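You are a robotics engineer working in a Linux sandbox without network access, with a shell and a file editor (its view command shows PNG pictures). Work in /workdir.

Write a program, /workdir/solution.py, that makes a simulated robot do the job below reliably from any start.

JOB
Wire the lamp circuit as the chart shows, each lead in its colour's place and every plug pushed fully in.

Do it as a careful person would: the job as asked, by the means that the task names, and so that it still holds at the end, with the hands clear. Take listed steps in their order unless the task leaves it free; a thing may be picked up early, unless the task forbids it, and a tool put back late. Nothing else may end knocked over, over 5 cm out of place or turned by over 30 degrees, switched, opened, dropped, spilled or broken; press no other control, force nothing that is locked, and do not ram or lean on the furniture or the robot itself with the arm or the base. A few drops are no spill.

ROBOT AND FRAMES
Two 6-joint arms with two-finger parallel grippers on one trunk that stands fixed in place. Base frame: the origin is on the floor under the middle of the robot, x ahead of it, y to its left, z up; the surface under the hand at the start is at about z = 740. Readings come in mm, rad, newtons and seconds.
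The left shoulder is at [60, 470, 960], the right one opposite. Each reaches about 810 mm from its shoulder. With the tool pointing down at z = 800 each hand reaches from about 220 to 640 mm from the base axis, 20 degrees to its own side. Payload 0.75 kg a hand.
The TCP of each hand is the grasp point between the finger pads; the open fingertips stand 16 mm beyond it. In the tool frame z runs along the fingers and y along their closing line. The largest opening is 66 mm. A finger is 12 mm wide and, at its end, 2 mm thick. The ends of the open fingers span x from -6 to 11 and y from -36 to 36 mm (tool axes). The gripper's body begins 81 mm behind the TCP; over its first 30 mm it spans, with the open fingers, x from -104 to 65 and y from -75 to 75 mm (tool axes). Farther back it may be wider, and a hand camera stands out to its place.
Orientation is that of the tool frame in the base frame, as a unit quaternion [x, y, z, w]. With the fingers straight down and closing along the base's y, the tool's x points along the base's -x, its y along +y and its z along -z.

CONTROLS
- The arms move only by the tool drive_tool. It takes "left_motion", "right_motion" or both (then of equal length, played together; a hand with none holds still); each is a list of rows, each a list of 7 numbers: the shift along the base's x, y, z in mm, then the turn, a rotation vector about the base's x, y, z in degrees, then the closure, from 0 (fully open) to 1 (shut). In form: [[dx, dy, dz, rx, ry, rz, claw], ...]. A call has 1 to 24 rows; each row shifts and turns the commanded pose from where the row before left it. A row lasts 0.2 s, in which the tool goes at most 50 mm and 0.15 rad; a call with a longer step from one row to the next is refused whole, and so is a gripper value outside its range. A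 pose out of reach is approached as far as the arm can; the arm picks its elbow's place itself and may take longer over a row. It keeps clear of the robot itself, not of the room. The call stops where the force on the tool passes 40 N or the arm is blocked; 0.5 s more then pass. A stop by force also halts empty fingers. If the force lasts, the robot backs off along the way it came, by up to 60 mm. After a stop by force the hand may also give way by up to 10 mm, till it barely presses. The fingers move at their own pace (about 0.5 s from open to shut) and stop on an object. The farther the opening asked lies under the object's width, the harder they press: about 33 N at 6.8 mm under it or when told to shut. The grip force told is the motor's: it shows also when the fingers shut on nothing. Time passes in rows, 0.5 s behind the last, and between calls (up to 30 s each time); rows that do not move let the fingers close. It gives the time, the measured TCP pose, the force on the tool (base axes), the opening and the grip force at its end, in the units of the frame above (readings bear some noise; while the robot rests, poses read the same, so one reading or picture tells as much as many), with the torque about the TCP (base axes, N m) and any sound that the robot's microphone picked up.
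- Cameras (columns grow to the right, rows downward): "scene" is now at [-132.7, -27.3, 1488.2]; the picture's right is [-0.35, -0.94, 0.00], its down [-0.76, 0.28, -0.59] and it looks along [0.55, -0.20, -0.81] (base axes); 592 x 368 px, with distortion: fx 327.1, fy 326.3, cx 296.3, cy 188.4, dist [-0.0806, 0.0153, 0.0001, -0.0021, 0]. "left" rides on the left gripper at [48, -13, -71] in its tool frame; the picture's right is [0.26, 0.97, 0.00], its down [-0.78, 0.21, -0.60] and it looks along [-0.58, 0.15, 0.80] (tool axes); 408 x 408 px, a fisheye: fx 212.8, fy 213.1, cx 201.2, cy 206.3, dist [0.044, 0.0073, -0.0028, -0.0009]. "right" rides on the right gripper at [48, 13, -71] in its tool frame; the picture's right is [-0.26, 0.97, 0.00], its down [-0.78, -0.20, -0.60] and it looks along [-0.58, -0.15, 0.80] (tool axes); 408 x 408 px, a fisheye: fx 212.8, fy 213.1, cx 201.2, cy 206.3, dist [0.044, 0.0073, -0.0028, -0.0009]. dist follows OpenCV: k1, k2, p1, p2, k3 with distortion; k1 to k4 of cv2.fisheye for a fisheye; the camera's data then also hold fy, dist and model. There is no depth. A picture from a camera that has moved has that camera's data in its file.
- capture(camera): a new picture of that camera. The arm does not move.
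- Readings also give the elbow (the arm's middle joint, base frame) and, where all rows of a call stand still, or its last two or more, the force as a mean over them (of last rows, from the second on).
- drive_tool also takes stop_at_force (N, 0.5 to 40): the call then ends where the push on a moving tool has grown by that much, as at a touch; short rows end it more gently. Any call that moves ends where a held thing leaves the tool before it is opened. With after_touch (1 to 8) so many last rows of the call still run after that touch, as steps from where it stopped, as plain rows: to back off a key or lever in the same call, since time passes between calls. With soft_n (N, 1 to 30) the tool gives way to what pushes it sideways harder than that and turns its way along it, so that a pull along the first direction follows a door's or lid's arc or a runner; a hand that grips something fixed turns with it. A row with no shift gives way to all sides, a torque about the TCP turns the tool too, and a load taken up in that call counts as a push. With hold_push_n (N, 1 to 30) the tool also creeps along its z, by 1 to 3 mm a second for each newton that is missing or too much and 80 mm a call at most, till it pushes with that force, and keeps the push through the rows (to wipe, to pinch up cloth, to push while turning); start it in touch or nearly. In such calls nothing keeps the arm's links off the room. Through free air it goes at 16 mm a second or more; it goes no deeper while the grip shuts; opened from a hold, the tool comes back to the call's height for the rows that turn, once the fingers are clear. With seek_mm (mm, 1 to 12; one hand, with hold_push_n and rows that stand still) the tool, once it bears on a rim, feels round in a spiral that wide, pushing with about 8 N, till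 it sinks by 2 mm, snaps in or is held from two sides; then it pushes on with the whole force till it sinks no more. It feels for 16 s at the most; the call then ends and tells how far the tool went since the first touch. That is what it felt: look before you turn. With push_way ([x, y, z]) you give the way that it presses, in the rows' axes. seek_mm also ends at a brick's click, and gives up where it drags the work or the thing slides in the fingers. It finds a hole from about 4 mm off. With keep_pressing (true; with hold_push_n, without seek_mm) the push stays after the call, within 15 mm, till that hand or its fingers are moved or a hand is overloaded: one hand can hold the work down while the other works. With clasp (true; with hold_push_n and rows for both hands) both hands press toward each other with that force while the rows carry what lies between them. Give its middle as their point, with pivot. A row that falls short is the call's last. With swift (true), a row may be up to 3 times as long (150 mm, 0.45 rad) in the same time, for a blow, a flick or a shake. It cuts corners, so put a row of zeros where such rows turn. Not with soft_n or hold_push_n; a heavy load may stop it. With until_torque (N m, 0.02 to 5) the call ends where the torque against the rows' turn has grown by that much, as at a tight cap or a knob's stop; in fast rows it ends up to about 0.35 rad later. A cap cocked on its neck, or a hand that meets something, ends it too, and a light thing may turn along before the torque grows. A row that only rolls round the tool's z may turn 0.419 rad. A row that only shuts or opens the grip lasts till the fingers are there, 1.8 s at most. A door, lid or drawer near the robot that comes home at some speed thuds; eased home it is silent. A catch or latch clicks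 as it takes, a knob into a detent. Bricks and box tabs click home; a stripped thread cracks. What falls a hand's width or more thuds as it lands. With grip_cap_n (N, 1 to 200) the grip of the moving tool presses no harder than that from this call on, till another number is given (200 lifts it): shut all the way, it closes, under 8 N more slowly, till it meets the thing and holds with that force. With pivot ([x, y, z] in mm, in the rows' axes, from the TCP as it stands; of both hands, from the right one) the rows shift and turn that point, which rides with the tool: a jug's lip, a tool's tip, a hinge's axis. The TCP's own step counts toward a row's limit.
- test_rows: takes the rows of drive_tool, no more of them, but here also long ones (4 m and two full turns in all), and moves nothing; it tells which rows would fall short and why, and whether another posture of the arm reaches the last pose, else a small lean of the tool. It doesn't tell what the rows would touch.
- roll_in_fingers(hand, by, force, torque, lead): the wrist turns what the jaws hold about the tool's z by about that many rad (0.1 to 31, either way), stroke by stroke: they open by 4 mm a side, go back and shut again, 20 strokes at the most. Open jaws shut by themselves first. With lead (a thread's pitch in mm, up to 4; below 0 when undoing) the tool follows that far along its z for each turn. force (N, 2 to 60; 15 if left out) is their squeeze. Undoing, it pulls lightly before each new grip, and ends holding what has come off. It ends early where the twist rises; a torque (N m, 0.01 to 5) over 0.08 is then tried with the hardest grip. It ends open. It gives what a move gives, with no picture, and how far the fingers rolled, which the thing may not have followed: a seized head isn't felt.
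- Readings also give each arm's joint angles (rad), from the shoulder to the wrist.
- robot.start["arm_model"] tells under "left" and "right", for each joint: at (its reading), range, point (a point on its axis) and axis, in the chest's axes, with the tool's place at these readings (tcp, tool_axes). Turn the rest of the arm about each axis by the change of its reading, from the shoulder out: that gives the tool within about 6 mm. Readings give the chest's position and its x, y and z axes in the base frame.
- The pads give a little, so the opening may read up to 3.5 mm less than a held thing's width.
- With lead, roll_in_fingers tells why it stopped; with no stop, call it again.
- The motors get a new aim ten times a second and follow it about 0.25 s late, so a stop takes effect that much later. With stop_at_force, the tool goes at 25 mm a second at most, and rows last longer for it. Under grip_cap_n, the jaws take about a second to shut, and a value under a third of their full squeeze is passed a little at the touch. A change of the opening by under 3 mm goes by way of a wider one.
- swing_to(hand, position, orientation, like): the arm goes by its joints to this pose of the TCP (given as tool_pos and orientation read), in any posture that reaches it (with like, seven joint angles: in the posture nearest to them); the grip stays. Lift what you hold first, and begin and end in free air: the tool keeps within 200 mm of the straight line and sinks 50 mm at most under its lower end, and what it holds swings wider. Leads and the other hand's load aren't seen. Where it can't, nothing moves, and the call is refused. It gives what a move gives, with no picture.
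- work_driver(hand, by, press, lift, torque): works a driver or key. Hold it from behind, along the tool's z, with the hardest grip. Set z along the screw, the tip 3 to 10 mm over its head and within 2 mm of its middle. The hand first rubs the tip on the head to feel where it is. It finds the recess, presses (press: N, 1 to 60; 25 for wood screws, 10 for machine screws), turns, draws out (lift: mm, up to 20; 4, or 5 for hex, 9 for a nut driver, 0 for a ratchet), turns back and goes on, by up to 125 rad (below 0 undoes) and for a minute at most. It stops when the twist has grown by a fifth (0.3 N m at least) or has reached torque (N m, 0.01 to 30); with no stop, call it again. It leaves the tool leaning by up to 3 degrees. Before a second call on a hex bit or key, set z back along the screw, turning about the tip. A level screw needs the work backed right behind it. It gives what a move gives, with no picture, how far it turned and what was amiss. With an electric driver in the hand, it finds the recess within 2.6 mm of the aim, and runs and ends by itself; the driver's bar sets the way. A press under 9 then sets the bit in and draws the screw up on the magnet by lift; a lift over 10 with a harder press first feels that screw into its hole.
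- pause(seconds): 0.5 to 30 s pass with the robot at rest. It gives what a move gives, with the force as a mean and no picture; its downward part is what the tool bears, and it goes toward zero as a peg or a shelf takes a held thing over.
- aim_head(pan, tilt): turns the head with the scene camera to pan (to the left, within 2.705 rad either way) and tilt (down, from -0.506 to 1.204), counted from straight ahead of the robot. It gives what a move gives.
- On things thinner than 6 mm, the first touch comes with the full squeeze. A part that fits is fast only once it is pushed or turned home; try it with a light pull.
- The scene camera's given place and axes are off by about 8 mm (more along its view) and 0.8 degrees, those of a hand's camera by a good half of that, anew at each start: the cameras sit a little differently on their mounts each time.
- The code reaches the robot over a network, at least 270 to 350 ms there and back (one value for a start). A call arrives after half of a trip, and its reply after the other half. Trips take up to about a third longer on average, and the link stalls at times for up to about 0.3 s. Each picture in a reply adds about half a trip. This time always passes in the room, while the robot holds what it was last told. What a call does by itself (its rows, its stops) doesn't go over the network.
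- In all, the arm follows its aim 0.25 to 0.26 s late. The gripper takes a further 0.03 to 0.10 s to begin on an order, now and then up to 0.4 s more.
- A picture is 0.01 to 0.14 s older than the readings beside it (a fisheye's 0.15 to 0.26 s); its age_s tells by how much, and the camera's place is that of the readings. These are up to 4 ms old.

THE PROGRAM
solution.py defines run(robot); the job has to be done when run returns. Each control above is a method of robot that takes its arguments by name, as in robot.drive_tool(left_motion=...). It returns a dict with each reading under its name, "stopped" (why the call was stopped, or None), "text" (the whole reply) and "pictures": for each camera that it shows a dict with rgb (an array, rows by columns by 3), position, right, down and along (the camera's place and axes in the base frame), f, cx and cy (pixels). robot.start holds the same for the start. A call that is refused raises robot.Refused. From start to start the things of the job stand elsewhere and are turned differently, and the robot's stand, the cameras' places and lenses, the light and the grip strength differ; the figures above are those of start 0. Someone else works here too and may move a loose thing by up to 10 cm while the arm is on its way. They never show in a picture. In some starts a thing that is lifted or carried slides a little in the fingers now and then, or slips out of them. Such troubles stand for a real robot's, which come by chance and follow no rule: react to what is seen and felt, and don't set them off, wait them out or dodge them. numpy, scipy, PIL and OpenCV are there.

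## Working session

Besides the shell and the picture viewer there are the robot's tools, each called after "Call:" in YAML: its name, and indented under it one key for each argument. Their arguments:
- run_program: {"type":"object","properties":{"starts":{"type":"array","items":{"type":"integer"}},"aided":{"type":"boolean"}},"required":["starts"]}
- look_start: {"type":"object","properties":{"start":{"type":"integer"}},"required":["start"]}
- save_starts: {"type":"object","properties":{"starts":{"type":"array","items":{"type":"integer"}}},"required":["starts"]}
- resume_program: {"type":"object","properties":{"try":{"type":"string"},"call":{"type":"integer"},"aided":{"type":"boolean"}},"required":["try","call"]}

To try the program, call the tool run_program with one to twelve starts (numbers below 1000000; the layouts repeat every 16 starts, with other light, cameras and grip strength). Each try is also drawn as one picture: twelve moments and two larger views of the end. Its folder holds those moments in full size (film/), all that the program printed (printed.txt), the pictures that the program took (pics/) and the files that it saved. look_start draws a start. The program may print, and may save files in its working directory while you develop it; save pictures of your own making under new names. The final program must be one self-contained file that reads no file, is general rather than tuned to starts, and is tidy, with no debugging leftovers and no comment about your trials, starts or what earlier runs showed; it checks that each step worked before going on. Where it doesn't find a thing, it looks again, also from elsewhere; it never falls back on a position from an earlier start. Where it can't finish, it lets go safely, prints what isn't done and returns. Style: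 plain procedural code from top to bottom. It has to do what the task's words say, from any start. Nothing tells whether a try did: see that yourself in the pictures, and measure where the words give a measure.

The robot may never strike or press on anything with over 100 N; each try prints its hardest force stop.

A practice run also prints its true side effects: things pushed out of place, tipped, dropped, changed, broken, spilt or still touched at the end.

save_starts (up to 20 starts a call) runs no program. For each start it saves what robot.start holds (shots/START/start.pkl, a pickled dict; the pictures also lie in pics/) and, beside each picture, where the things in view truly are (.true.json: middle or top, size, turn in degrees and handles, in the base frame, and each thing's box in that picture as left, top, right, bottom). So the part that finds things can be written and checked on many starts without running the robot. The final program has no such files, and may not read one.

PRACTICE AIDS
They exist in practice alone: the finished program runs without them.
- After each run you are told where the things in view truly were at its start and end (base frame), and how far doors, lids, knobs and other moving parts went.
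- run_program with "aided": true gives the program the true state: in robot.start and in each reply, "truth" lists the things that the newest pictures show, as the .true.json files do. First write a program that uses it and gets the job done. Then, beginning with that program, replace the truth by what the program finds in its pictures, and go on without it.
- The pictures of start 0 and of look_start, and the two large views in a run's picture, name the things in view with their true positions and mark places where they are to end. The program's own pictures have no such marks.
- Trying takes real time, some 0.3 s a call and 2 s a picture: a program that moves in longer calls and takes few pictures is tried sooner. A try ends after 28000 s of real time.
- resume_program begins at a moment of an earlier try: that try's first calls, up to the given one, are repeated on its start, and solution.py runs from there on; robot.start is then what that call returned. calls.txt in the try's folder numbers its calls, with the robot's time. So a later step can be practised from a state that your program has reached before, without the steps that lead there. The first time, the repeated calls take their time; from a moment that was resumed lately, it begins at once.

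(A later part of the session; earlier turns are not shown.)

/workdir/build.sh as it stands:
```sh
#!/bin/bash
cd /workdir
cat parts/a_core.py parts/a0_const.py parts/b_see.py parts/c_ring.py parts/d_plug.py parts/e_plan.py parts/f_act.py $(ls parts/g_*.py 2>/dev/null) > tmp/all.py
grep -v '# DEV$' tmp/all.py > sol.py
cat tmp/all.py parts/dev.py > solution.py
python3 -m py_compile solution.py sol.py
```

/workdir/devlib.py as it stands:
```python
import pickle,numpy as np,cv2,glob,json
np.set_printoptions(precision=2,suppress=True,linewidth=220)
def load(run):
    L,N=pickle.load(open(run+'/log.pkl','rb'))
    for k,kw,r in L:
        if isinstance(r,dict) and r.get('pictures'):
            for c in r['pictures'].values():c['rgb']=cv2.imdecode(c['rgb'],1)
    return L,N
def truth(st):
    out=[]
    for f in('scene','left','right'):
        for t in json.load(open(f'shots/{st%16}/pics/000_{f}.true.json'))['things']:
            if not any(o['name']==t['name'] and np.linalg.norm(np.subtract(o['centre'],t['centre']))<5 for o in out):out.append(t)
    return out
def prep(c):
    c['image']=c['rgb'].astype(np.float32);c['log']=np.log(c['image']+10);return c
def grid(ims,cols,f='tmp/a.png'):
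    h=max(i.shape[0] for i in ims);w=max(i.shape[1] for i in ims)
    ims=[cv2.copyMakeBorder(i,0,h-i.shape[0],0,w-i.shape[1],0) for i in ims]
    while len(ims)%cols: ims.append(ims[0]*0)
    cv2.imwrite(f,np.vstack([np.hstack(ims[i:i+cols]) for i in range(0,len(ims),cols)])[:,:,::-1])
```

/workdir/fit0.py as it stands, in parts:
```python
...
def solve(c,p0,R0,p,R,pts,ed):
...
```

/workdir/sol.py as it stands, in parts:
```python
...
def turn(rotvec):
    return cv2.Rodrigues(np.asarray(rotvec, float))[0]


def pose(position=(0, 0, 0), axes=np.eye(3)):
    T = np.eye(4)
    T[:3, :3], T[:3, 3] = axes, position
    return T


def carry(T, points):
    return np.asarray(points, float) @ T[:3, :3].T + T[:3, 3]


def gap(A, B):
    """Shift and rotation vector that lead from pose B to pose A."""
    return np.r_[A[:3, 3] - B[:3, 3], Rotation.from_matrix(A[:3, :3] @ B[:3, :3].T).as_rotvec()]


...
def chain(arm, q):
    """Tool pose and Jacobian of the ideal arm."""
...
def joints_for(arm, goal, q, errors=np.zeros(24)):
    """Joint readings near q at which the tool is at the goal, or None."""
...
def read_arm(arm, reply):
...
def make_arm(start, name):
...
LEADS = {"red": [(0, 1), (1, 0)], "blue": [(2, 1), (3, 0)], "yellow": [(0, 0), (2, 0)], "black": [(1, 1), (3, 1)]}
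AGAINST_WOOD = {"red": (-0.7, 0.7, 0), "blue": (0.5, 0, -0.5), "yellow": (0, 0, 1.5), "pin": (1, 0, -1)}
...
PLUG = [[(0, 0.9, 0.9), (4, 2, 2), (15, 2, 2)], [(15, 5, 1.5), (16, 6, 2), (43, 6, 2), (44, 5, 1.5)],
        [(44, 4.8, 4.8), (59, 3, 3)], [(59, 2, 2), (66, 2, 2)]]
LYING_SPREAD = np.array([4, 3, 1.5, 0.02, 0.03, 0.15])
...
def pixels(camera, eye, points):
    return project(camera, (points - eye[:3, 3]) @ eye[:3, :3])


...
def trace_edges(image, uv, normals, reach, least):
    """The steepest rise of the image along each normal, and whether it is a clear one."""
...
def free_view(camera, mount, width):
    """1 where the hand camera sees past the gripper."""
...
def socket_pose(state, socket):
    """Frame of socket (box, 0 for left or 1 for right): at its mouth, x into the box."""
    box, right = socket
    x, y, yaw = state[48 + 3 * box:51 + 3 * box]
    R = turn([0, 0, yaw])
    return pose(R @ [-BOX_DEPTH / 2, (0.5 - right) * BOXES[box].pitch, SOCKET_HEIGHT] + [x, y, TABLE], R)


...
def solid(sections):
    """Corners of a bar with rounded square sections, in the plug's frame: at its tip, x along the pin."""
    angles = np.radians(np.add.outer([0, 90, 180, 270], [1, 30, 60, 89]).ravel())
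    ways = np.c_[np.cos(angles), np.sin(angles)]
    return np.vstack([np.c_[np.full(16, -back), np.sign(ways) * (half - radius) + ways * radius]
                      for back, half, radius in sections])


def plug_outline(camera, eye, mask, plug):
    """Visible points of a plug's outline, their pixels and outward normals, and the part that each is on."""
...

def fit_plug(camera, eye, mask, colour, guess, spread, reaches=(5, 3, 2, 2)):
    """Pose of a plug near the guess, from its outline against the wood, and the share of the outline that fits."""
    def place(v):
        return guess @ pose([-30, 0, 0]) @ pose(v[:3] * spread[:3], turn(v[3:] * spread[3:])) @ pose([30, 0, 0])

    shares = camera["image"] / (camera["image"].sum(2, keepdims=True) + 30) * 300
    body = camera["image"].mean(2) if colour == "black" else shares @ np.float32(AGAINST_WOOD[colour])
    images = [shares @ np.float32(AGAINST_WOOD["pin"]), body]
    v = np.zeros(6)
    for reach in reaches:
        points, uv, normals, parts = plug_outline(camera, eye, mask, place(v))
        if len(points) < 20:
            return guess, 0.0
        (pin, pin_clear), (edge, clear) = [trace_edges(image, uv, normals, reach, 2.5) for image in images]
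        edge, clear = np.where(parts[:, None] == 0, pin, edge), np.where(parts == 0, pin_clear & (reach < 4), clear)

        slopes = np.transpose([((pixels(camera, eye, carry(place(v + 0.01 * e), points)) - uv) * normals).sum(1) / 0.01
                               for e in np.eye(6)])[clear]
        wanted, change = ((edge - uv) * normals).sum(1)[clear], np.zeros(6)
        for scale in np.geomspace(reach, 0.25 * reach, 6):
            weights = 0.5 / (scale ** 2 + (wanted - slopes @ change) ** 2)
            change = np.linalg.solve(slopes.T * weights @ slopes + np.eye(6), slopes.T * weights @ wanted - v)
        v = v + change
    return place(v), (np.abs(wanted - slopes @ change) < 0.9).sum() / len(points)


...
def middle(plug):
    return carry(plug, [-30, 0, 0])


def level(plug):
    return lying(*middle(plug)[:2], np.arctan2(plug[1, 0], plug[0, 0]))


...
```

Call:
run_program:
  starts: [5,0,15]
  aided: true

```text
start 5: the program ran to its end; ended at 425 s after 279 calls; force stops 4, the hardest at 40 N; side effects: none; picture: runs/013_start5/film.png
truly, at the start (base frame, mm): red test lead middle [318.0, 212.0, 743.0]; red banana plug middle [396.0, 291.0, 746.0], turned -90.0 degrees; red banana plug middle [395.0, 131.0, 746.0], turned -90.0 degrees; yellow test lead middle [314.0, 215.0, 742.0]; yellow banana plug middle [417.0, 349.0, 746.0], turned -86.0 degrees; yellow banana plug middle [433.0, 95.0, 746.0], turned -86.0 degrees; blue test lead middle [333.0, -104.0, 743.0]; blue banana plug middle [393.0, -11.0, 746.0], turned -79.0 degrees; blue banana plug middle [424.0, -168.0, 746.0], turned -79.0 degrees; black test lead middle [274.0, -81.0, 742.0]; black banana plug middle [402.0, 28.0, 746.0], turned -98.0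 degrees; black banana plug middle [365.0, -223.0, 746.0], turned -98.0 degrees; ammeter middle [550.0, 0.0, 802.0], turned -90.0 degrees; lamp box middle [537.0, -135.0, 800.0], turned -89.0 degrees; battery supply middle [550.0, 155.0, 795.0], turned -90.0 degrees; switch box middle [539.0, 297.0, 780.0], turned -89.0 degrees
truly, at the end (base frame, mm): red test lead middle [378.0, 238.0, 743.0]; red banana plug middle [451.0, 263.0, 746.0], turned -133.0 degrees; red banana plug middle [451.0, 176.0, 746.0], turned -81.0 degrees; yellow test lead middle [377.0, 174.0, 758.0]; yellow banana plug middle [478.0, 322.0, 782.0], turned -90.0 degrees; yellow banana plug middle [478.0, 25.0, 782.0], turned -91.0 degrees; blue test lead middle [365.0, -60.0, 758.0]; blue banana plug middle [404.0, 12.0, 746.0], turned -92.0 degrees; blue banana plug middle [478.0, -116.0, 782.0], turned -90.0 degrees; black test lead middle [326.0, -63.0, 751.0]; black banana plug middle [402.0, 28.0, 746.0], turned -104.0 degrees; black banana plug middle [477.0, -160.0, 782.0], turned -90.0 degrees; red t-shirt middle [556.0, -469.0, 774.0]; switch box middle [550.0, 300.0, 780.0], turned -90.0 degrees
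red in 0; red in 0; blue missed; blue in 0; yellow in 0; yellow in 0; black not found; black in 0; cpu 62

start 0: the program ran to its end; ended at 438 s after 308 calls; force stops 0; side effects: none; picture: runs/013_start0/film.png
truly, at the start (base frame, mm): red test lead middle [275.0, 137.0, 743.0]; red banana plug middle [364.0, 204.0, 746.0], turned -99.0 degrees; red banana plug middle [338.0, 46.0, 746.0], turned -99.0 degrees; yellow test lead middle [247.0, 108.0, 742.0]; yellow banana plug middle [356.0, 237.0, 746.0], turned -89.0 degrees; yellow banana plug middle [360.0, -17.0, 746.0], turned -89.0 degrees; blue test lead middle [277.0, -165.0, 743.0]; blue banana plug middle [374.0, -111.0, 746.0], turned -107.0 degrees; blue banana plug middle [326.0, -264.0, 746.0], turned -107.0 degrees; black test lead middle [266.0, -192.0, 742.0]; black banana plug middle [381.0, -68.0, 746.0], turned -92.0 degrees; black banana plug middle [373.0, -322.0, 746.0], turned -92.0 degrees; battery supply middle [493.0, 55.0, 795.0], turned -92.0 degrees; switch box middle [500.0, 197.0, 780.0], turned -90.0 degrees; ammeter middle [500.0, -100.0, 802.0], turned -90.0 degrees; lamp box middle [500.0, -242.0, 800.0], turned -90.0 degrees
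truly, at the end (base frame, mm): red test lead middle [337.0, 142.0, 758.0]; red banana plug middle [397.0, 173.0, 746.0], turned -128.0 degrees; red banana plug middle [426.0, 78.0, 782.0], turned -91.0 degrees; yellow test lead middle [317.0, 74.0, 751.0]; yellow banana plug middle [411.0, 216.0, 746.0], turned -91.0 degrees; yellow banana plug middle [428.0, -76.0, 782.0], turned -90.0 degrees; blue test lead middle [344.0, -171.0, 771.0]; blue banana plug middle [428.0, -124.0, 782.0], turned -90.0 degrees; blue banana plug middle [427.0, -220.0, 782.0], turned -90.0 degrees; black test lead middle [289.0, -163.0, 751.0]; black banana plug middle [381.0, -69.0, 746.0], turned -101.0 degrees; black banana plug middle [427.0, -264.0, 782.0], turned -90.0 degrees; red t-shirt middle [506.0, -569.0, 774.0]; lamp box middle [500.0, -242.0, 800.0], turned -90.0 degrees; switch box middle [501.0, 197.0, 780.0], turned -90.0 degrees; ammeter middle [501.0, -100.0, 802.0], turned -90.0 degrees
red in 0; red in 0; blue in 0; blue in 0; yellow in 1; yellow in 0; black not found; black in 0; cpu 60

start 15: the program ran to its end; ended at 469 s after 332 calls; force stops 0; side effects: none; picture: runs/013_start15/film.png
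truly, at the start (base frame, mm): red test lead middle [257.0, 80.0, 743.0]; red banana plug middle [356.0, 129.0, 746.0], turned -110.0 degrees; red banana plug middle [302.0, -21.0, 746.0], turned -110.0 degrees; yellow test lead middle [222.0, 82.0, 742.0]; yellow banana plug middle [356.0, 185.0, 746.0], turned -101.0 degrees; yellow banana plug middle [306.0, -65.0, 746.0], turned -101.0 degrees; blue test lead middle [280.0, -242.0, 743.0]; blue banana plug middle [361.0, -167.0, 746.0], turned -94.0 degrees; blue banana plug middle [351.0, -326.0, 746.0], turned -94.0 degrees; black test lead middle [210.0, -236.0, 742.0]; black banana plug middle [334.0, -121.0, 746.0], turned -96.0 degrees; black banana plug middle [307.0, -374.0, 746.0], turned -96.0 degrees; battery supply middle [500.0, 5.0, 795.0], turned -90.0 degrees; ammeter middle [493.0, -148.0, 802.0], turned -95.0 degrees; switch box middle [500.0, 147.0, 780.0], turned -90.0 degrees; lamp box middle [494.0, -299.0, 800.0], turned -96.0 degrees
truly, at the end (base frame, mm): red test lead middle [293.0, 77.0, 743.0]; red banana plug middle [401.0, 98.0, 746.0], turned -125.0 degrees; red banana plug middle [316.0, -26.0, 746.0], turned -117.0 degrees; yellow test lead middle [322.0, 24.0, 759.0]; yellow banana plug middle [428.0, 169.0, 782.0], turned -90.0 degrees; yellow banana plug middle [422.0, -128.0, 782.0], turned -90.0 degrees; blue test lead middle [322.0, -202.0, 743.0]; blue banana plug middle [401.0, -174.0, 746.0], turned -127.0 degrees; blue banana plug middle [387.0, -282.0, 746.0], turned -95.0 degrees; black test lead middle [307.0, -171.0, 746.0]; black banana plug middle [410.0, -19.0, 747.0], turned -80.0 degrees; black banana plug middle [410.0, -331.0, 746.0], turned -105.0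 degrees; lamp box middle [501.0, -303.0, 800.0], turned -90.0 degrees; red t-shirt middle [506.0, -619.0, 774.0]; ammeter middle [500.0, -152.0, 802.0], turned -90.0 degrees; switch box middle [501.0, 147.0, 780.0], turned -90.0 degrees
red in 0; red not found; blue in 0; blue in 0; yellow in 0; yellow in 0; black in 0; black in 3; cpu 65
```

```bash
cd /workdir; cat > rep.py <<'E'
from devlib import *
from sol import *
import sys
NM=('switch box','battery supply','ammeter','lamp box')
def tr(L,i):
    for j in range(i,-1,-1):
        if isinstance(L[j][2],dict) and L[j][2].get('truth'): return L[j][2]['truth']
def relsock(L,i,col,s,near=None):
    T=tr(L,i)
    if T is None: return ''
    T=T['things'] if isinstance(T,dict) else T
    b=[t for t in T if t['name']==NM[s[0]]];P=[t for t in T if t['name']==col+' banana plug']
    if not b or not P:return '?'
    st=np.zeros(60);st[48+3*s[0]:51+3*s[0]]=b[0]['centre'][:2]+[np.radians(b[0]['yaw']+90)];F=socket_pose(st,s)
    p=min(P,key=lambda t:np.linalg.norm(F[:3,3]-[25,0,0]-t['centre']));h=np.radians(p['yaw']+90)
    return 'true tip %s yaw %d box %s'%(carry(np.linalg.inv(F),p['centre']+29.5*np.array([np.cos(h),np.sin(h),0])).round(1),p['yaw']-b[0]['yaw'],b[0]['centre'][:2]+[b[0]['yaw']+90])
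r1=lambda x:np.round(x,1).tolist()
if __name__=='__main__':
    L,N=load('runs/'+sys.argv[1]);want=[int(a) for a in sys.argv[2:]];n=-1;col=None
    for i,tag,k in N:
        if tag=='plan':n+=1;col,s=k['colour'],k['socket']
        if n not in want:continue
        if tag=='plan':print('==',n,i,col,s,k['arm'],'tilt',round(np.degrees(np.arcsin(k['grip'][0,2]))),-k['grip'][0,3],'cost %.1f'%k['cost'],r1(middle(k['plug'])))
        elif tag=='look':print('  look',i,k['seen'],r1(socket_pose(k['state'],s)[:3,3]),relsock(L,i,col,s) if k['held'] is not None or k['tool'][2,3]>800 else '')
        elif tag=='hover':print(' hover',k['plug'] is not None and r1(middle(k['plug'])))
        elif tag=='down':print(' down',r1(k['e']),r1(k['rot']*57.3),r1(k['f']))
        elif tag=='fit':print(' fit %.2f'%k['share'],r1(middle(k['plug'])))
        elif tag=='shut':print(' shut',k['width'],r1(k['held'][:3,3]))
        elif tag=='held':print(' held %.2f'%k['share'],r1((np.linalg.inv(k['before'])@k['held'])[:3,3]),r1(gap(np.linalg.inv(k['before'])@k['held'],np.eye(4))[3:]*57.3))
        elif tag=='run':print(' run',k['before'],r1(k['e']),r1(k['f']),r1(k['rot']*57.3) if k['before']<1 else '')
        elif tag=='push':print(' push d%.1f f%.1f'%(k['depth'],k['felt']),r1(k['side']),r1(k['f']),L[i][2]['stopped'] or '')
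        else:print(' ',tag,i,{a:(np.round(b,2).tolist() if isinstance(b,(np.ndarray,float)) else b) for a,b in k.items()})
E
python3 rep.py 013_start5 0 1 4
```

```text
== 0 33 red (0, 1) left tilt 15 37.0 cost 0.4 [403.6, 289.0, 743.8]
  look 35 [(0, 0), (0, 1)] [489.2, 270.7, 782.0] 
 hover [407.6, 288.6, 742.7]
 down [-7.9, 1.7, -3.4] [0.8, 0.5, -0.6] [-4.2, 2.4, 2.2]
 down [0.1, 1.2, -1.9] [0.6, 0.4, -0.1] [-3.9, 1.0, 2.1]
  look 38 [(0, 0), (0, 1)] [490.1, 270.5, 782.0] 
 fit 0.82 [408.2, 288.6, 742.5]
 down [-2.6, 0.2, -0.0] [0.8, 0.5, -0.3] [-8.5, 3.6, 9.8]
  look 40 [(0, 0), (0, 1)] [490.0, 270.6, 782.0] 
 fit 0.77 [410.0, 288.9, 741.7]
 shut 11.0 [-36.4, 0.0, 25.7]
  look 43 [(0, 1)] [490.3, 270.5, 782.0] true tip [-74.   -7.7  22. ] yaw -1 box [539.0, 297.0, 1.0]
 held 0.86 [1.2, -0.8, 2.7] [0.1, -3.8, -2.2]
 run 45 [-6.8, 2.5, -5.2] [-5.1, 3.1, 1.1] 
 run 26 [1.3, -0.9, -1.8] [-4.7, 2.4, 0.4] 
  look 46 [(0, 1)] [490.8, 270.4, 782.0] true tip [-30.   -3.4   7. ] yaw -1 box [539.0, 297.0, 1.0]
 run 14 [0.1, -0.1, 0.2] [-5.3, 2.3, 0.7] 
  look 48 [(0, 1)] [490.6, 270.4, 782.0] true tip [-19.9  -1.6   7. ] yaw -1 box [539.0, 297.0, 1.0]
 run 7 [0.6, 1.1, 0.1] [-4.8, 2.7, 0.9] 
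  look 50 [(0, 1)] [490.5, 270.5, 782.0] true tip [-11.9   0.3   6. ] yaw -1 box [539.0, 297.0, 1.0]
 run 3 [-0.9, 0.1, -1.0] [-5.6, 2.9, 1.9] 
 run 0.5 [0.7, -0.5, -0.3] [-5.4, 1.6, 1.0] [0.7, -3.6, -2.3]
  look 53 [(0, 1)] [490.4, 270.5, 782.0] true tip [-5.9 -0.9  3. ] yaw -1 box [539.0, 297.0, 1.0]
 push d3.9 f1.0 [0.0, -0.8, -0.2] [-1.0, 0.3, 0.7] 
 push d5.9 f5.0 [-0.0, 0.0, -0.5] [-5.0, 1.9, 0.6] 
 push d7.1 f8.4 [0.0, -0.8, -0.6] [-8.4, 0.0, 0.1] 
 push d11.5 f9.1 [0.0, -3.7, 1.8] [-9.1, -1.1, -0.3] 
 push d14.6 f12.1 [0.0, -3.3, 2.7] [-12.1, -0.8, 0.1] 
 push d15.0 f19.9 [0.0, -3.8, 2.3] [-19.9, -0.3, 5.4] 
 push d18.8 f26.9 [-0.0, 5.2, -0.9] [-26.9, 0.3, -0.1] 
 push d19.4 f31.1 [-0.0, 4.7, -2.5] [-31.1, 3.8, 0.6] 
  look 62 [] [490.4, 270.5, 782.0] true tip [0.5 3.  3. ] yaw 0 box [551.0, 300.0, 0.0]
  look 66 [(1, 0)] [490.4, 270.3, 782.0] true tip [ -6.3 -24.1 -36. ] yaw -20 box [551.0, 300.0, 0.0]
  look 68 [(1, 1)] [490.5, 270.3, 782.0] true tip [ -6.3 -24.1 -36. ] yaw -20 box [551.0, 300.0, 0.0]
== 1 68 red (1, 0) left tilt 20 34.0 cost 0.0 [405.0, 131.0, 743.2]
  look 70 [(1, 1)] [500.6, 175.6, 782.0] 
 hover [408.3, 129.9, 742.4]
 down [-6.5, 3.4, -4.3] [0.9, 0.5, -0.4] [-4.3, 4.2, 2.0]
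 down [0.8, -0.2, -0.2] [0.7, 0.2, -0.6] [-4.6, 4.2, 2.2]
  look 73 [(1, 1)] [500.9, 175.3, 782.0] 
 fit 0.88 [408.6, 130.0, 741.9]
 down [-2.6, 0.7, 0.6] [1.0, 0.4, -1.0] [-8.8, 7.8, 9.3]
  look 75 [(1, 1)] [501.2, 175.0, 782.0] 
 fit 0.77 [408.6, 129.7, 743.1]
 shut 11.1 [-29.1, 0.0, 26.5]
  look 78 [(1, 0)] [501.3, 174.9, 782.0] true tip [-75.5 -11.5  21. ] yaw 1 box [550.0, 155.0, 0.0]
 held 0.59 [1.0, 0.5, 0.5] [0.2, -1.2, 0.1]
 run 45 [-3.2, 6.4, -2.6] [-5.1, 4.1, 0.5] 
 run 26 [0.8, -0.4, -2.0] [-5.6, 4.1, 0.9] 
  look 81 [(1, 0)] [501.3, 174.9, 782.0] true tip [-29.5  -3.5   7. ] yaw 1 box [550.0, 155.0, 0.0]
 run 14 [1.2, -0.7, -0.8] [-4.7, 4.0, 0.6] 
  look 83 [(1, 0)] [501.2, 175.0, 782.0] true tip [-16.5  -2.5   6. ] yaw 1 box [550.0, 155.0, 0.0]
 run 7 [-0.1, 1.1, 0.0] [-4.9, 3.0, 1.6] 
  look 85 [(1, 0)] [501.2, 175.0, 782.0] true tip [-11.5  -0.5   6. ] yaw 1 box [550.0, 155.0, 0.0]
 run 3 [0.2, -0.1, 0.2] [-4.6, 4.7, 1.3] 
 run 0.5 [-0.5, 0.9, -0.2] [-5.8, 4.3, 1.0] [0.7, -1.4, 0.2]
  look 88 [(1, 0)] [501.3, 174.9, 782.0] true tip [-4.5  0.5  3. ] yaw 1 box [550.0, 155.0, 0.0]
 push d2.1 f0.3 [-0.0, -1.1, -0.4] [-0.3, -0.2, 1.1] 
 push d4.5 f2.0 [-0.0, -1.4, -0.4] [-2.0, -0.2, 2.4] 
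 push d4.6 f6.9 [-0.0, -1.7, -0.5] [-6.9, 0.6, 1.3] 
 push d4.5 f8.7 [-0.0, -2.4, -0.7] [-8.7, -3.7, -0.1] 
 push d4.5 f8.2 [-0.0, -2.4, -0.8] [-8.2, -4.4, 0.3] 
 push d4.6 f6.4 [-0.0, -2.3, -0.9] [-6.5, -7.4, 0.3] 
 push d5.0 f2.7 [-0.0, -1.9, -2.0] [-2.8, -7.8, -3.3] 
 push d5.4 f0.0 [-0.0, -1.3, -2.0] [1.2, -8.7, -3.6] 
 push d5.3 f0.0 [-0.0, -0.5, -2.5] [2.7, -7.1, -4.9] 
 push d5.3 f0.0 [-0.0, -0.2, -2.5] [3.7, -8.8, -4.1] 
 push d5.2 f0.0 [0.0, 0.1, -2.5] [5.7, -8.7, -5.9] 
 push d4.9 f0.0 [0.0, 0.5, -2.6] [4.3, -7.8, -5.8] 
  look 101 [] [501.3, 174.9, 782.0] true tip [0.5 1.5 1. ] yaw -1 box [550.0, 155.0, 0.0]
  look 105 [(2, 0)] [501.3, 174.9, 782.0] true tip [ -9.9   1.6 -36. ] yaw 9 box [550.0, 155.0, 0.0]
  look 108 [(2, 0), (2, 1)] [501.2, 174.9, 782.0] true tip [ -9.9   1.6 -36. ] yaw 9 box [550.0, 155.0, 0.0]
== 4 162 yellow (0, 0) left tilt 15 37.0 cost 0.6 [425.6, 344.9, 747.9]
  look 164 [] [489.3, 313.8, 782.0] true tip [-44.6  29.1 -36. ] yaw 4 box [551.0, 300.0, 0.0]
 hover [425.6, 345.1, 746.1]
 down [-8.4, 1.9, -3.8] [-0.1, 0.3, -0.6] [-3.6, 1.6, 2.1]
 down [-0.0, 0.0, -1.2] [-0.1, 0.2, -0.1] [-4.3, 1.8, 1.8]
  look 167 [] [489.3, 313.8, 782.0] 
 fit 0.63 [425.0, 345.5, 744.9]
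 down [-0.9, 0.9, 0.0] [-0.0, 0.3, -0.8] [-10.7, 2.8, 12.9]
  look 169 [] [489.3, 313.8, 782.0] 
 fit 0.51 [424.8, 345.6, 745.9]
 shut 10.8 [-33.5, 0.0, 20.7]
  look 172 [(0, 0)] [497.7, 317.4, 782.0] true tip [-79.5 -13.   17. ] yaw 2 box [551.0, 300.0, 0.0]
 held 0.85 [5.1, 0.9, -0.7] [-0.2, -1.5, 0.9]
 run 45 [-7.6, 2.5, -3.6] [-4.9, 2.0, 1.9] 
 run 26 [1.7, 0.3, -0.8] [-4.6, 2.1, 1.7] 
  look 175 [(0, 0)] [497.7, 317.2, 782.0] true tip [-30.5  -3.    7. ] yaw 2 box [551.0, 300.0, 0.0]
 run 14 [-0.1, -0.2, -1.0] [-5.9, 1.2, 1.6] 
  look 177 [(0, 0)] [498.0, 317.2, 782.0] true tip [-19.5  -2.    5. ] yaw 2 box [551.0, 300.0, 0.0]
 run 7 [0.7, -0.0, -0.7] [-5.7, 1.7, 1.1] 
  look 179 [(0, 0)] [498.1, 317.2, 782.0] true tip [-11.5  -2.    5. ] yaw 2 box [551.0, 300.0, 0.0]
 run 3 [-0.7, 1.1, -0.8] [-5.2, 1.2, 0.9] 
 run 0.5 [-0.3, -0.5, -0.2] [-5.2, 1.3, 1.0] [0.6, -1.3, 2.0]
  look 182 [(0, 0)] [498.2, 317.1, 782.0] true tip [-5.5 -2.   3. ] yaw 2 box [551.0, 300.0, 0.0]
 push d3.7 f0.7 [-0.0, -0.9, -0.2] [-0.7, 0.6, 0.0] 
 push d6.9 f3.6 [0.0, 1.0, -2.5] [-3.6, 0.8, -0.4] 
 push d9.8 f6.3 [0.0, 0.8, -3.2] [-6.3, 1.6, -3.4] 
 push d14.1 f6.3 [0.0, 1.1, -0.8] [-6.3, 0.5, -4.9] 
 push d15.9 f12.3 [0.0, 1.2, -0.9] [-12.3, 1.7, -3.2] 
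 push d18.2 f17.2 [0.0, 0.7, -1.4] [-17.2, 3.0, -3.1] 
 push d22.4 f19.6 [0.0, 0.5, -0.2] [-19.6, 1.1, -2.9] 
 push d22.8 f31.2 [0.0, 0.1, -0.7] [-31.2, 3.6, -0.4] 
  look 191 [] [498.2, 317.1, 782.0] true tip [16.5 -0.5  3. ] yaw 1 box [551.0, 300.0, 0.0]
  look 195 [] [498.2, 317.1, 782.0] true tip [17.5  0.   0. ] yaw 0 box [550.0, 300.0, 0.0]
  look 197 [] [498.2, 317.1, 782.0] true tip [17.5  0.   0. ] yaw 0 box [550.0, 300.0, 0.0]
```

```bash
cd /workdir; cat > an14.py <<'E'
from devlib import *
import sol
from sol import *
from rep import tr
L,N=load('runs/013_start5');print([t for t in tr(L,46) if 'red b' in t['name'] or 'switch' in t['name']])
G=[];ims=[]
for run in('013_start5','013_start0','013_start15'):
    L,N=load('runs/'+run);cur=None;last=None
    for i,tag,k in N:
        if tag=='look':last=(i,k)
        if tag=='plan':cur=dict(col=k['colour'],views=[],plug=k['plug']);G.append(cur)
        if (tag=='plan') or (tag in('hover','fit') and k['plug'] is not None):
            j,lk=last;c=prep(L[j][2]['pictures'][lk['arm']]);cur['views'].append((c,lk['eye'],free_view(c,lk['mount'],lk['width']),k['plug']))
pickle.dump([dict(g,views=[({a:b for a,b in c.items() if a not in('image','log')},e,m.astype(np.uint8),p) for c,e,m,p in g['views']]) for g in G],open('tmp/G.pkl','wb'))
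for g in G[:8]:
  for c,eye,m,p in g['views'][1:4:2]:
    pts,uv,nr,pa=plug_outline(c,eye,m,p);u=pixels(c,eye,middle(p));z=3.2
    M=np.float32([[z,0,100-z*u[0]],[0,z,200-z*u[1]]]);im=cv2.warpAffine((255*(c['rgb']/255)**.7).astype(np.uint8),M,(200,400),flags=cv2.INTER_CUBIC)
    for q in uv:cv2.circle(im,tuple((q*z+M[:,2]).round().astype(int)),0,(255,255,255),-1)
    ims.append(im[::-1,::-1])
grid(ims,8)
E
python3 an14.py
```

```text
[{'name': 'red banana plug', 'centre': [420.0, 270.0, 789.0], 'size': [12.0, 12.0, 59.0], 'yaw': -90.0, 'tilt': 91, 'foot_top_z': [783.0, 796.0]}, {'name': 'red banana plug', 'centre': [393.0, 135.0, 746.0], 'size': [12.0, 12.0, 59.0], 'yaw': -80.0, 'tilt': 90, 'foot_top_z': [740.0, 752.0]}, {'name': 'switch box', 'centre': [539.0, 297.0, 780.0], 'size': [104.0, 120.0, 80.0], 'yaw': -89.0, 'tilt': 0, 'foot_top_z': [740.0, 820.0]}]
```

View /workdir/tmp/a.png

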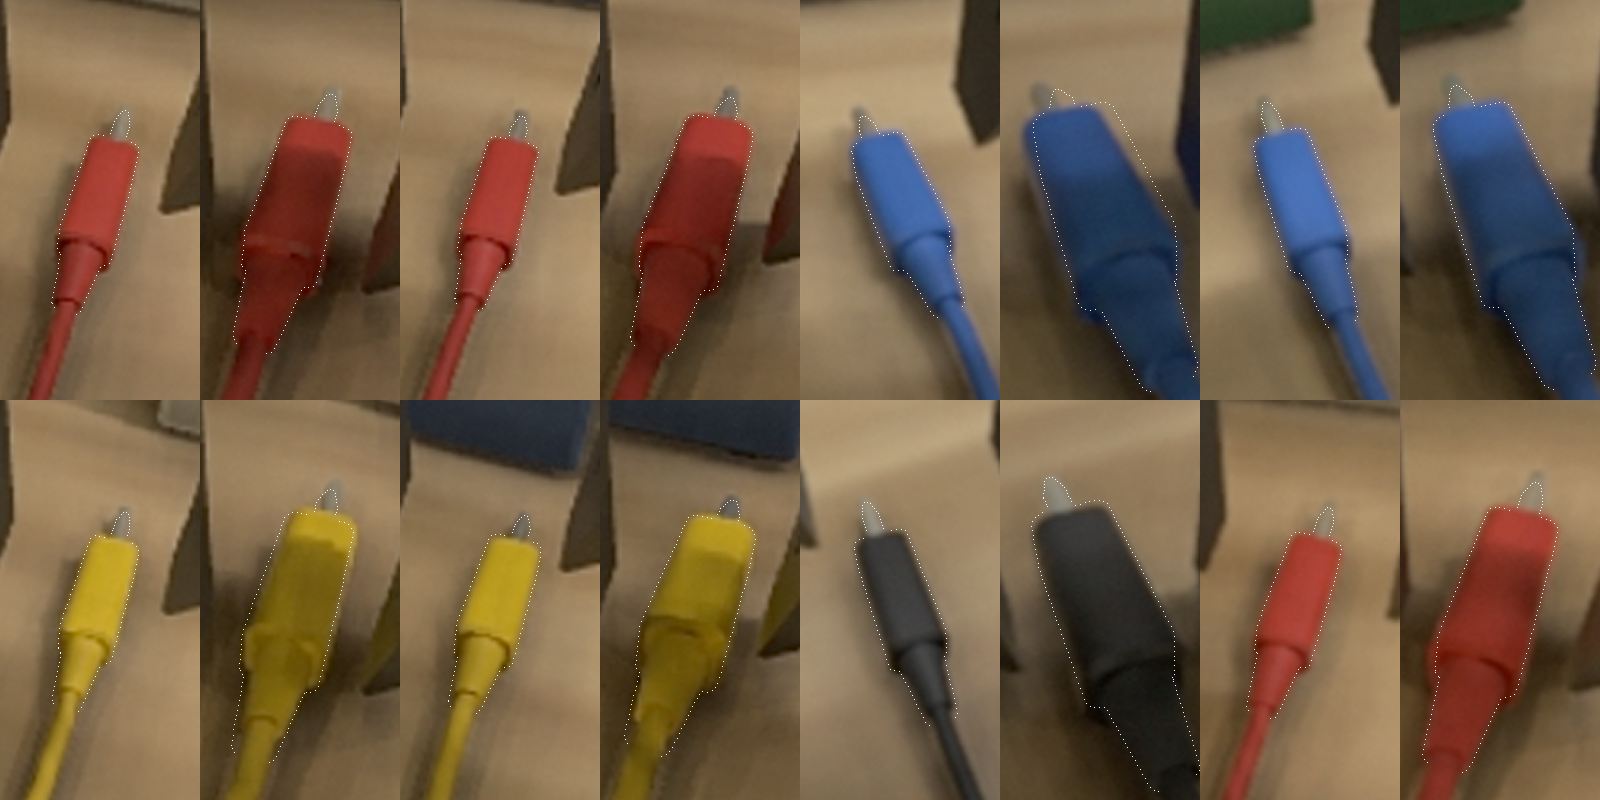

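```bash
cd /workdir; cat > an15.py <<'E'
from devlib import *
import sol
from sol import *
G=pickle.load(open('tmp/G.pkl','rb'))
names='pin taper tipr pinr end half rad bevel r1 r2 total bias_pin bias_red bias_blue bias_yellow bias_black'.split()
g=np.array([17.5,4,.9,2,46,6,2,.8,4.8,3,59,0,0,0,0,0]);gs=np.array([2,2,.5,.5,2,.3,1,.5,1,1,.5,1,1,1,1,1.])
def shape(g):
    p,t,tr_,pr,e,h,r,b,r1,r2,tot=g[:11]
    return [[(0,tr_,tr_),(t,pr,pr),(p,pr,pr)],[(p,h-b,max(r-b,.2)),(p+b,h,r),(e-b,h,r),(e,h-b,max(r-b,.2))],[(e,r1,r1),(tot,r2,r2)],[(tot,2,2),(tot+7,2,2)]]
def setshape(g): sol.PLUG[:]=shape(g)
setshape(g)
for x in G:
    x['views']=[(prep(c),e,m.astype(np.float32),p) for c,e,m,p in x['views'][:3]]
G=[x for x in G if len(x['views'])==3]
def support(g,c,eye,P,uv,nr,pa):
    U=[pixels(c,eye,carry(P,solid(s))) for s in shape(g)[:3]];o=np.zeros(len(uv))
    for k in range(3):o[pa==k]=(nr[pa==k]@U[k].T).max(1)
    return o
for x in G:x['P']=[fit_plug(c,e,m,x['col'],level(p),LYING_SPREAD)[0] for c,e,m,p in x['views']]
for it in range(5):
    H=np.diag(1/gs**2);b=-(g-np.array([17.5,4,.9,2,46,6,2,.8,4.8,3,59,0,0,0,0,0]))/gs**2;back=[];R=[]
    for x in G:
        rows=[];res=[];n=16+18
        for vi,(c,e,m,_) in enumerate(x['views']):
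            P=x['P'][vi];pts,uv,nr,pa=plug_outline(c,e,m,P)
            sh=c['image']/(c['image'].sum(2,keepdims=True)+30)*300;body=c['image'].mean(2) if x['col']=='black' else sh@np.float32(AGAINST_WOOD[x['col']])
            (e0,c0),(e1,c1)=[trace_edges(im,uv,nr,2.5,2.5) for im in(sh@np.float32(AGAINST_WOOD['pin']),body)]
            ed=np.where(pa[:,None]==0,e0,e1);cl=np.where(pa==0,c0,c1);ci=12+list(LEADS).index(x['col'])
            r=((ed-uv)*nr).sum(1)-np.where(pa==0,g[11],g[ci]);A=np.zeros((len(r),n));s0=support(g,c,e,P,uv,nr,pa)
            for j in range(11):A[:,j]=(support(g+.05*np.eye(16)[j],c,e,P,uv,nr,pa)-s0)/.05
            A[:,11]=pa==0;A[:,ci]=pa>0
            for j in range(6):
                d=np.eye(6)[j]*1e-3;A[:,16+6*vi+j]=((pixels(c,e,carry(P@pose(d[:3],turn(d[3:])),pts))-uv)*nr).sum(1)/1e-3
            wt=cl*.7/np.sqrt(.4**2+r**2);rows.append(A*wt[:,None]);res.append(r*wt);R.append(r[cl])
            A=np.zeros((3,n));A[:,16+6*vi+2:16+6*vi+5]=np.diag([1/3,1/.02,1/.02]);rows.append(A);res.append(np.array([(746-P[2,3])/3,-P[2,1]/.02,P[2,0]/.02]))
            if vi:
                d=gap(np.linalg.inv(x['P'][0])@P,np.eye(4));W=np.diag(1/np.array([.5,.5,.5,.01,.01,.01]));A=np.zeros((6,n));A[:,16+6*vi:22+6*vi]=W;A[:,16:22]=-W;rows.append(A);res.append(-W@d)
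        A=np.vstack(rows);r=np.concatenate(res);M=A.T@A;v=A.T@r;Mi=np.linalg.inv(M[16:,16:])
        H+=M[:16,:16]-M[:16,16:]@Mi@M[16:,:16];b+=v[:16]-M[:16,16:]@Mi@v[16:];back.append((Mi,M[16:,:16],v[16:]))
    dg=np.linalg.solve(H,b);g=g+dg;g[7]=max(g[7],.05);setshape(g)
    for x,(Mi,B,v) in zip(G,back):
        d=(Mi@(v-B@dg)).reshape(3,6);x['P']=[P@pose(k[:3],turn(k[3:])) for P,k in zip(x['P'],d)]
    print(np.median(abs(np.concatenate(R))).round(3),dict(zip(names,g.round(2).tolist())))
print(np.sqrt(np.diag(np.linalg.inv(H))));print([round(x['P'][2][2,3],1) for x in G])
E
python3 an15.py
```

```text
0.346 {'pin': 17.24, 'taper': 4.58, 'tipr': 1.07, 'pinr': 1.98, 'end': 45.41, 'half': 5.54, 'rad': 2.52, 'bevel': 0.59, 'r1': 4.82, 'r2': 2.7, 'total': 57.91, 'bias_pin': -0.32, 'bias_red': 0.16, 'bias_blue': 0.25, 'bias_yellow': 0.8, 'bias_black': 0.2}
0.273 {'pin': 16.61, 'taper': 4.67, 'tipr': 1.23, 'pinr': 1.85, 'end': 45.07, 'half': 5.5, 'rad': 2.7, 'bevel': 0.59, 'r1': 4.8, 'r2': 2.62, 'total': 57.48, 'bias_pin': -0.24, 'bias_red': 0.18, 'bias_blue': 0.29, 'bias_yellow': 0.92, 'bias_black': 0.26}
0.254 {'pin': 16.19, 'taper': 5.11, 'tipr': 1.31, 'pinr': 1.78, 'end': 44.85, 'half': 5.48, 'rad': 2.78, 'bevel': 0.61, 'r1': 4.77, 'r2': 2.57, 'total': 57.23, 'bias_pin': -0.18, 'bias_red': 0.19, 'bias_blue': 0.31, 'bias_yellow': 1.0, 'bias_black': 0.3}
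0.241 {'pin': 15.97, 'taper': 5.46, 'tipr': 1.33, 'pinr': 1.73, 'end': 44.69, 'half': 5.47, 'rad': 2.8, 'bevel': 0.6, 'r1': 4.74, 'r2': 2.53, 'total': 57.12, 'bias_pin': -0.14, 'bias_red': 0.21, 'bias_blue': 0.33, 'bias_yellow': 1.06, 'bias_black': 0.32}
0.236 {'pin': 15.84, 'taper': 5.64, 'tipr': 1.33, 'pinr': 1.7, 'end': 44.59, 'half': 5.45, 'rad': 2.81, 'bevel': 0.59, 'r1': 4.69, 'r2': 2.51, 'total': 57.01, 'bias_pin': -0.1, 'bias_red': 0.22, 'bias_blue': 0.34, 'bias_yellow': 1.11, 'bias_black': 0.34}
[0.18 0.7  0.03 0.04 0.17 0.03 0.09 0.15 0.04 0.04 0.14 0.06 0.05 0.05 0.06 0.06]
[np.float64(747.9), np.float64(746.8), np.float64(745.6), np.float64(746.9), np.float64(745.7), np.float64(745.4), np.float64(746.6), np.float64(746.2), np.float64(746.1), np.float64(747.1), np.float64(747.6), np.float64(746.5), np.float64(746.4), np.float64(746.6), np.float64(746.9), np.float64(746.8), np.float64(747.0), np.float64(745.6), np.float64(745.8), np.float64(746.8), np.float64(747.2)]
```

```bash
cd /workdir; python3 - <<'E'
s=open('parts/a0_const.py').read()
a=s.index('PLUG = ');b=s.index('LYING_SPREAD')
s=s[:a]+'''PLUG = [[(0, 1.35, 1.35), (5.5, 1.8, 1.8), (16.5, 1.8, 1.8)],
        [(16.5, 5.1, 2.3), (17.1, 5.7, 2.9), (45.8, 5.7, 2.9), (46.4, 5.1, 2.3)],
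        [(46.4, 4.9, 4.9), (59.3, 2.6, 2.6)], [(59.3, 2, 2), (66, 2, 2)]]
PIN = 16.5
HALO = {"red": 0.2, "blue": 0.3, "yellow": 1.1, "black": 0.35, "pin": -0.1}
'''+s[b:]
open('parts/a0_const.py','w').write(s)
s=open('parts/d_plug.py').read()
s=s.replace("wanted, change = ((edge - uv) * normals).sum(1)[clear], np.zeros(6)","wanted = (((edge - uv) * normals).sum(1) - np.where(parts == 0, HALO[\"pin\"], HALO[colour]))[clear]\n        change = np.zeros(6)")
s=s.replace("reaches=(5, 3, 2, 2)","reaches=(7, 5, 3, 2.5, 2.5)")
open('parts/d_plug.py','w').write(s)
E
./build.sh; cat > an16.py <<'E'
from devlib import *
from sol import *
for run in('013_start5','013_start0','013_start15'):
    L,N=load('runs/'+run);S=L[0][2];A={n:make_arm(S,n) for n in('left','right')};pi={i for i,t,k in N if t in('push','run','down')};X={n:[] for n in A}
    for i,(m,kw,r) in enumerate(L):
        if m!='drive_tool':continue
        n='left' if 'left_motion' in kw else 'right';a=A[n];read_arm(a,r)
        for row in kw[n+'_motion']:a.aim=pose(a.aim[:3,3]+row[:3],turn(np.radians(row[3:6]))@a.aim[:3,:3])
        if r['stopped']:a.aim=a.read;a.bad=True
        if i in pi and not getattr(a,'bad',0):
            qc=joints_for(a,a.aim,a.q);J=chain(a,a.q)[1];tau=J.T@np.r_[r[n+'_wrist_force'],np.array(r[n+'_moment'])*1000]/1000
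            X[n].append(np.r_[qc-a.q,-tau])
    for n in A:
        x=np.array(X[n])
        if len(x)>10:
            f=[np.polyfit(x[:,6+j],x[:,j],1) for j in range(6)]
            print(run,n,len(x),'K',[round(1/a) for a,b in f],'sag',[round(b*1000,1) for a,b in f],'res mrad',[round(1000*np.std(x[:,j]-np.polyval(f[j],x[:,6+j])),1) for j in range(6)],'tau sd',x[:,6:].std(0).round(2))
E
python3 an16.py; python3 rep.py 013_start0 0 2 4 | grep -v 'look\|down\|fit' 
```

```text
013_start5 left 76 K [85, 347, 277, 60, 210, 23] sag [np.float64(-9.6), np.float64(11.8), np.float64(-28.3), np.float64(12.1), np.float64(16.7), np.float64(-11.5)] res mrad [np.float64(6.8), np.float64(8.2), np.float64(9.7), np.float64(6.5), np.float64(10.3), np.float64(7.0)] tau sd [2.1  1.6  2.81 0.66 1.38 0.07]
013_start5 right 21 K [82, 255, 273, 47, 224, 16] sag [np.float64(-4.3), np.float64(27.5), np.float64(-27.8), np.float64(4.9), np.float64(18.4), np.float64(5.3)] res mrad [np.float64(3.6), np.float64(2.3), np.float64(4.1), np.float64(5.2), np.float64(4.0), np.float64(5.9)] tau sd [1.24 1.46 1.75 0.5  0.85 0.05]
013_start0 left 34 K [78, 261, 242, 60, 173, 22] sag [np.float64(-2.9), np.float64(23.4), np.float64(-24.4), np.float64(2.5), np.float64(18.9), np.float64(1.8)] res mrad [np.float64(4.3), np.float64(2.1), np.float64(4.2), np.float64(7.2), np.float64(6.7), np.float64(6.5)] tau sd [2.57 2.23 2.71 1.02 1.11 0.05]
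013_start0 right 76 K [76, 247, 255, 65, 188, 226] sag [np.float64(-7.5), np.float64(18.8), np.float64(-25.2), np.float64(5.3), np.float64(15.7), np.float64(-8.5)] res mrad [np.float64(4.4), np.float64(3.7), np.float64(4.9), np.float64(9.4), np.float64(8.0), np.float64(9.4)] tau sd [2.02 2.09 2.61 0.76 0.99 0.05]
013_start15 left 30 K [79, 195, 243, 61, 158, 25] sag [np.float64(-2.1), np.float64(27.1), np.float64(-31.9), np.float64(-0.9), np.float64(23.9), np.float64(11.1)] res mrad [np.float64(5.0), np.float64(3.4), np.float64(2.5), np.float64(7.7), np.float64(5.5), np.float64(8.7)] tau sd [2.58 1.18 1.84 0.89 0.56 0.05]
013_start15 right 112 K [84, 172, 287, 62, 444, 86] sag [np.float64(-4.3), np.float64(22.5), np.float64(-27.4), np.float64(3.7), np.float64(10.2), np.float64(3.7)] res mrad [np.float64(5.4), np.float64(8.0), np.float64(8.2), np.float64(9.9), np.float64(9.6), np.float64(12.6)] tau sd [1.71 1.35 2.3  0.63 0.83 0.08]
== 0 35 red (0, 1) left tilt 15 37.0 cost 1.0 [359.3, 203.2, 744.3]
 hover [363.6, 202.9, 741.7]
 shut 10.8 [-34.5, 0.0, 25.2]
 held 0.72 [1.9, 0.4, 1.0] [0.2, -2.3, -0.7]
 run 45 [-4.3, 2.5, -2.9] [-4.9, 5.1, 1.5] 
 run 26 [-0.8, -0.8, -0.4] [-4.7, 4.7, 1.0] 
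 run 14 [-0.1, -0.3, -0.5] [-4.2, 4.3, 0.4] 
 run 7 [1.0, 0.4, -0.5] [-4.8, 4.9, 0.8] 
 run 3 [-0.6, -1.1, 0.1] [-5.4, 5.2, 1.9] 
 run 0.5 [-1.3, 0.8, 0.1] [-5.5, 3.6, 1.8] [1.1, -2.1, -0.7]
 push d2.9 f0.1 [-0.0, -0.1, -0.5] [-0.1, -0.2, -0.6] 
 push d6.0 f3.0 [-0.0, -0.4, -0.0] [-3.0, 1.4, 1.5] 
 push d6.3 f9.0 [-0.0, -0.7, -0.6] [-9.0, 2.7, 1.4] 
 push d7.2 f11.4 [-0.0, -1.1, -0.6] [-11.4, 0.0, 0.5] 
 push d7.3 f16.8 [-0.0, -1.2, -0.6] [-16.8, 1.3, 1.3] 
 push d7.5 f23.7 [-0.0, -1.1, -0.6] [-23.7, 1.6, -0.6] 
== 2 108 blue (2, 1) right tilt 25 33.0 cost 0.4 [367.6, -114.1, 742.9]
 hover [370.6, -114.9, 742.3]
 shut 10.7 [-25.8, 0.0, 28.7]
 held 0.56 [2.1, -0.8, -0.4] [-0.4, -0.9, -0.5]
 run 45 [-7.8, -3.7, -5.2] [-4.6, -4.5, 1.8] 
 run 26 [-0.3, 1.3, -1.2] [-3.1, -4.7, 1.9] 
 run 14 [0.0, -0.7, -1.2] [-4.5, -4.7, 1.9] 
 run 7 [-0.6, 1.3, 0.6] [-4.4, -4.4, 1.9] 
 run 3 [-0.3, -0.3, -0.8] [-4.3, -5.1, 1.9] 
 run 0.5 [-0.8, -0.6, 0.2] [-4.5, -4.7, 1.8] [-1.1, 0.1, 0.1]
 push d2.6 f0.0 [0.0, 1.9, -1.2] [0.2, -0.1, -0.4] 
 push d4.0 f3.6 [0.0, 0.7, -2.4] [-3.6, -1.6, -0.8] 
 push d7.5 f3.3 [-0.0, -0.4, -2.9] [-3.3, 3.3, -4.6] 
 push d10.2 f4.0 [-0.0, -0.4, -3.2] [-4.0, 1.1, -5.7] 
 push d12.2 f5.6 [-0.0, -0.6, -3.0] [-5.6, 1.6, -6.6] 
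 push d13.8 f6.5 [-0.0, -0.1, -1.2] [-6.5, 1.8, -6.6] 
 push d14.7 f8.8 [0.0, 0.0, -0.9] [-8.8, 0.8, -7.7] 
 push d16.4 f9.0 [-0.0, -0.4, -0.5] [-9.0, 2.4, -7.6] 
 push d19.5 f8.8 [-0.0, -0.0, 0.4] [-8.8, 2.8, -6.5] 
 push d20.1 f11.9 [-0.0, -0.3, 0.1] [-11.9, 0.3, -5.3] 
 push d20.5 f15.5 [-0.0, -0.4, 0.1] [-15.5, 2.1, -5.6] 
 push d20.6 f20.9 [-0.0, -0.4, -0.1] [-20.9, -1.6, -5.5] 
== 4 186 yellow (0, 0) left tilt 15 37.0 cost 0.7 [347.5, 235.5, 748.3]
 hover [348.7, 236.0, 747.1]
 shut 11.0 [-33.1, 0.0, 21.9]
 held 0.68 [4.4, 0.0, -3.1] [-0.1, 2.4, -0.7]
 run 45 [-6.1, 2.5, -3.4] [-4.5, 3.9, 0.8] 
 run 26 [0.3, -1.2, -1.5] [-4.3, 3.8, 0.3] 
 run 14 [-0.3, 0.0, 0.2] [-4.8, 4.4, 0.2] 
 run 7 [-0.6, 0.7, -0.8] [-5.3, 4.0, 0.6] 
 run 3 [0.1, -0.6, 0.4] [-5.7, 4.3, 1.5] 
 run 0.5 [-0.2, 0.7, -0.5] [-4.3, 2.9, 1.8] [0.6, 3.0, -0.3]
 push d3.2 f2.0 [-0.0, -0.7, -0.5] [-2.0, 1.0, -2.0] 
 push d3.5 f9.8 [-0.0, -1.3, -1.3] [-9.8, 1.1, 2.0] 
 held 0.83 [2.1, 0.0, 1.3] [-0.2, -4.3, -0.6]
 run 45 [-4.7, 0.4, 4.2] [-3.6, 3.4, 1.8] 
 run 26 [-1.3, 0.2, -1.3] [-4.3, 3.5, 1.7] 
 run 14 [0.5, -0.2, -0.3] [-5.4, 3.6, 1.0] 
 run 7 [0.1, -0.2, 0.1] [-5.0, 4.2, 2.1] 
 run 3 [-0.5, -0.0, 0.1] [-4.7, 4.0, 1.4] 
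 run 0.5 [-0.3, -0.1, -0.4] [-4.9, 3.5, 1.1] [-0.6, -4.6, -0.7]
 push d3.4 f0.7 [-0.0, -0.1, -0.6] [-0.7, 0.1, 1.2] 
 push d5.8 f5.1 [-0.0, -1.1, -1.0] [-5.1, -0.3, 1.7] 
 push d6.0 f10.9 [-0.0, -1.4, -1.5] [-10.9, 0.9, 2.4] 
 push d6.6 f17.9 [-0.0, -1.3, -1.6] [-17.9, 1.2, -1.3] 
 push d6.8 f23.7 [-0.0, -1.4, -1.6] [-23.7, -1.1, -2.7] 
```

```bash
cd /workdir; python3 rep.py 013_start5 2 | cut -c1-130 | head -42; cat > t1.py <<'E'
from devlib import *
from sol import *
ims=[]
for run in('013_start5','013_start0','013_start15'):
    L,N=load('runs/'+run)
    for a,b in zip(N,N[1:]):
        if a[1]=='look' and b[1]=='look' and 20<a[2]['width']<30 and b[2]['tool'][2,3]>800 and a[2]['tool'][2,3]>835 and a[0]>40 and abs(a[2]['tool'][0,2])<.3 and N[N.index(a)-1][1]=='look' if False else False: pass
    for j,(i,t,k) in enumerate(N[:-1]):
        if t=='look' and N[j+1][1]!='plan' and N[j-1][1]=='look' and abs(k['width']-26)<2 and k['tool'][2,3]>835: ims.append(L[i][2]['pictures'][k['arm']]['rgb'][::-1,::-1]);print(run,i,k['tool'][:3,3])
grid(ims,4)
E
python3 t1.py
```

```text
== 2 108 blue (2, 1) right tilt 25 33.0 cost 0.5 [402.6, -14.8, 742.1]
  look 110 [(2, 0), (2, 1)] [498.7, -28.6, 782.0] 
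 hover [404.1, -15.5, 741.5]
 down [-5.1, -3.1, -2.5] [0.3, 0.5, 0.0] [-2.4, -4.4, 2.4]
 down [-2.0, -1.2, -2.6] [-0.0, 0.6, 0.3] [-4.6, -7.2, 2.3]
  look 113 [(2, 1)] [497.9, -29.0, 782.0] 
 fit 0.66 [403.8, -15.1, 741.3]
 down [-1.6, 0.5, 0.2] [-0.2, 0.7, -0.3] [-8.9, -10.7, 6.8]
  look 115 [(2, 0), (2, 1)] [497.9, -28.8, 782.0] 
 fit 0.42 [402.0, -15.8, 743.9]
 shut 11.0 [-23.7, 0.0, 26.6]
  look 118 [] [497.9, -28.8, 782.0] true tip [-79.5  13.5  19. ] yaw 1 box [550.0, 0.0, 0.0]
 held 0.36 [1.0, -0.7, -0.7] [-0.2, 0.8, -0.1]
  look 122 [(3, 1)] [498.0, -28.0, 782.0] true tip [-64.7  24.6 -36. ] yaw 7 box [550.0, 0.0, 0.0]
013_start5 66 [454.05 277.18 835.31]
013_start5 105 [454.03 175.06 836.35]
013_start5 195 [463.56 314.63 836.32]
013_start5 234 [467.05  17.01 836.21]
013_start0 66 [387.94 169.66 841.93]
013_start0 105 [410.54  67.7  842.92]
013_start0 145 [ 401.01 -123.45  838.43]
013_start0 183 [ 404.64 -223.16  835.65]
013_start0 231 [383.05 213.48 835.68]
013_start0 268 [399.57 -77.34 835.73]
013_start0 270 [368.62 -62.4  844.75]
013_start15 68 [395.9  118.69 836.95]
013_start15 71 [302.27   6.19 845.84]
013_start15 104 [ 398.14 -165.62  835.31]
013_start15 138 [ 400.65 -271.01  838.09]
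013_start15 172 [412.82 168.85 835.86]
013_start15 212 [ 405.54 -126.1   835.44]
```

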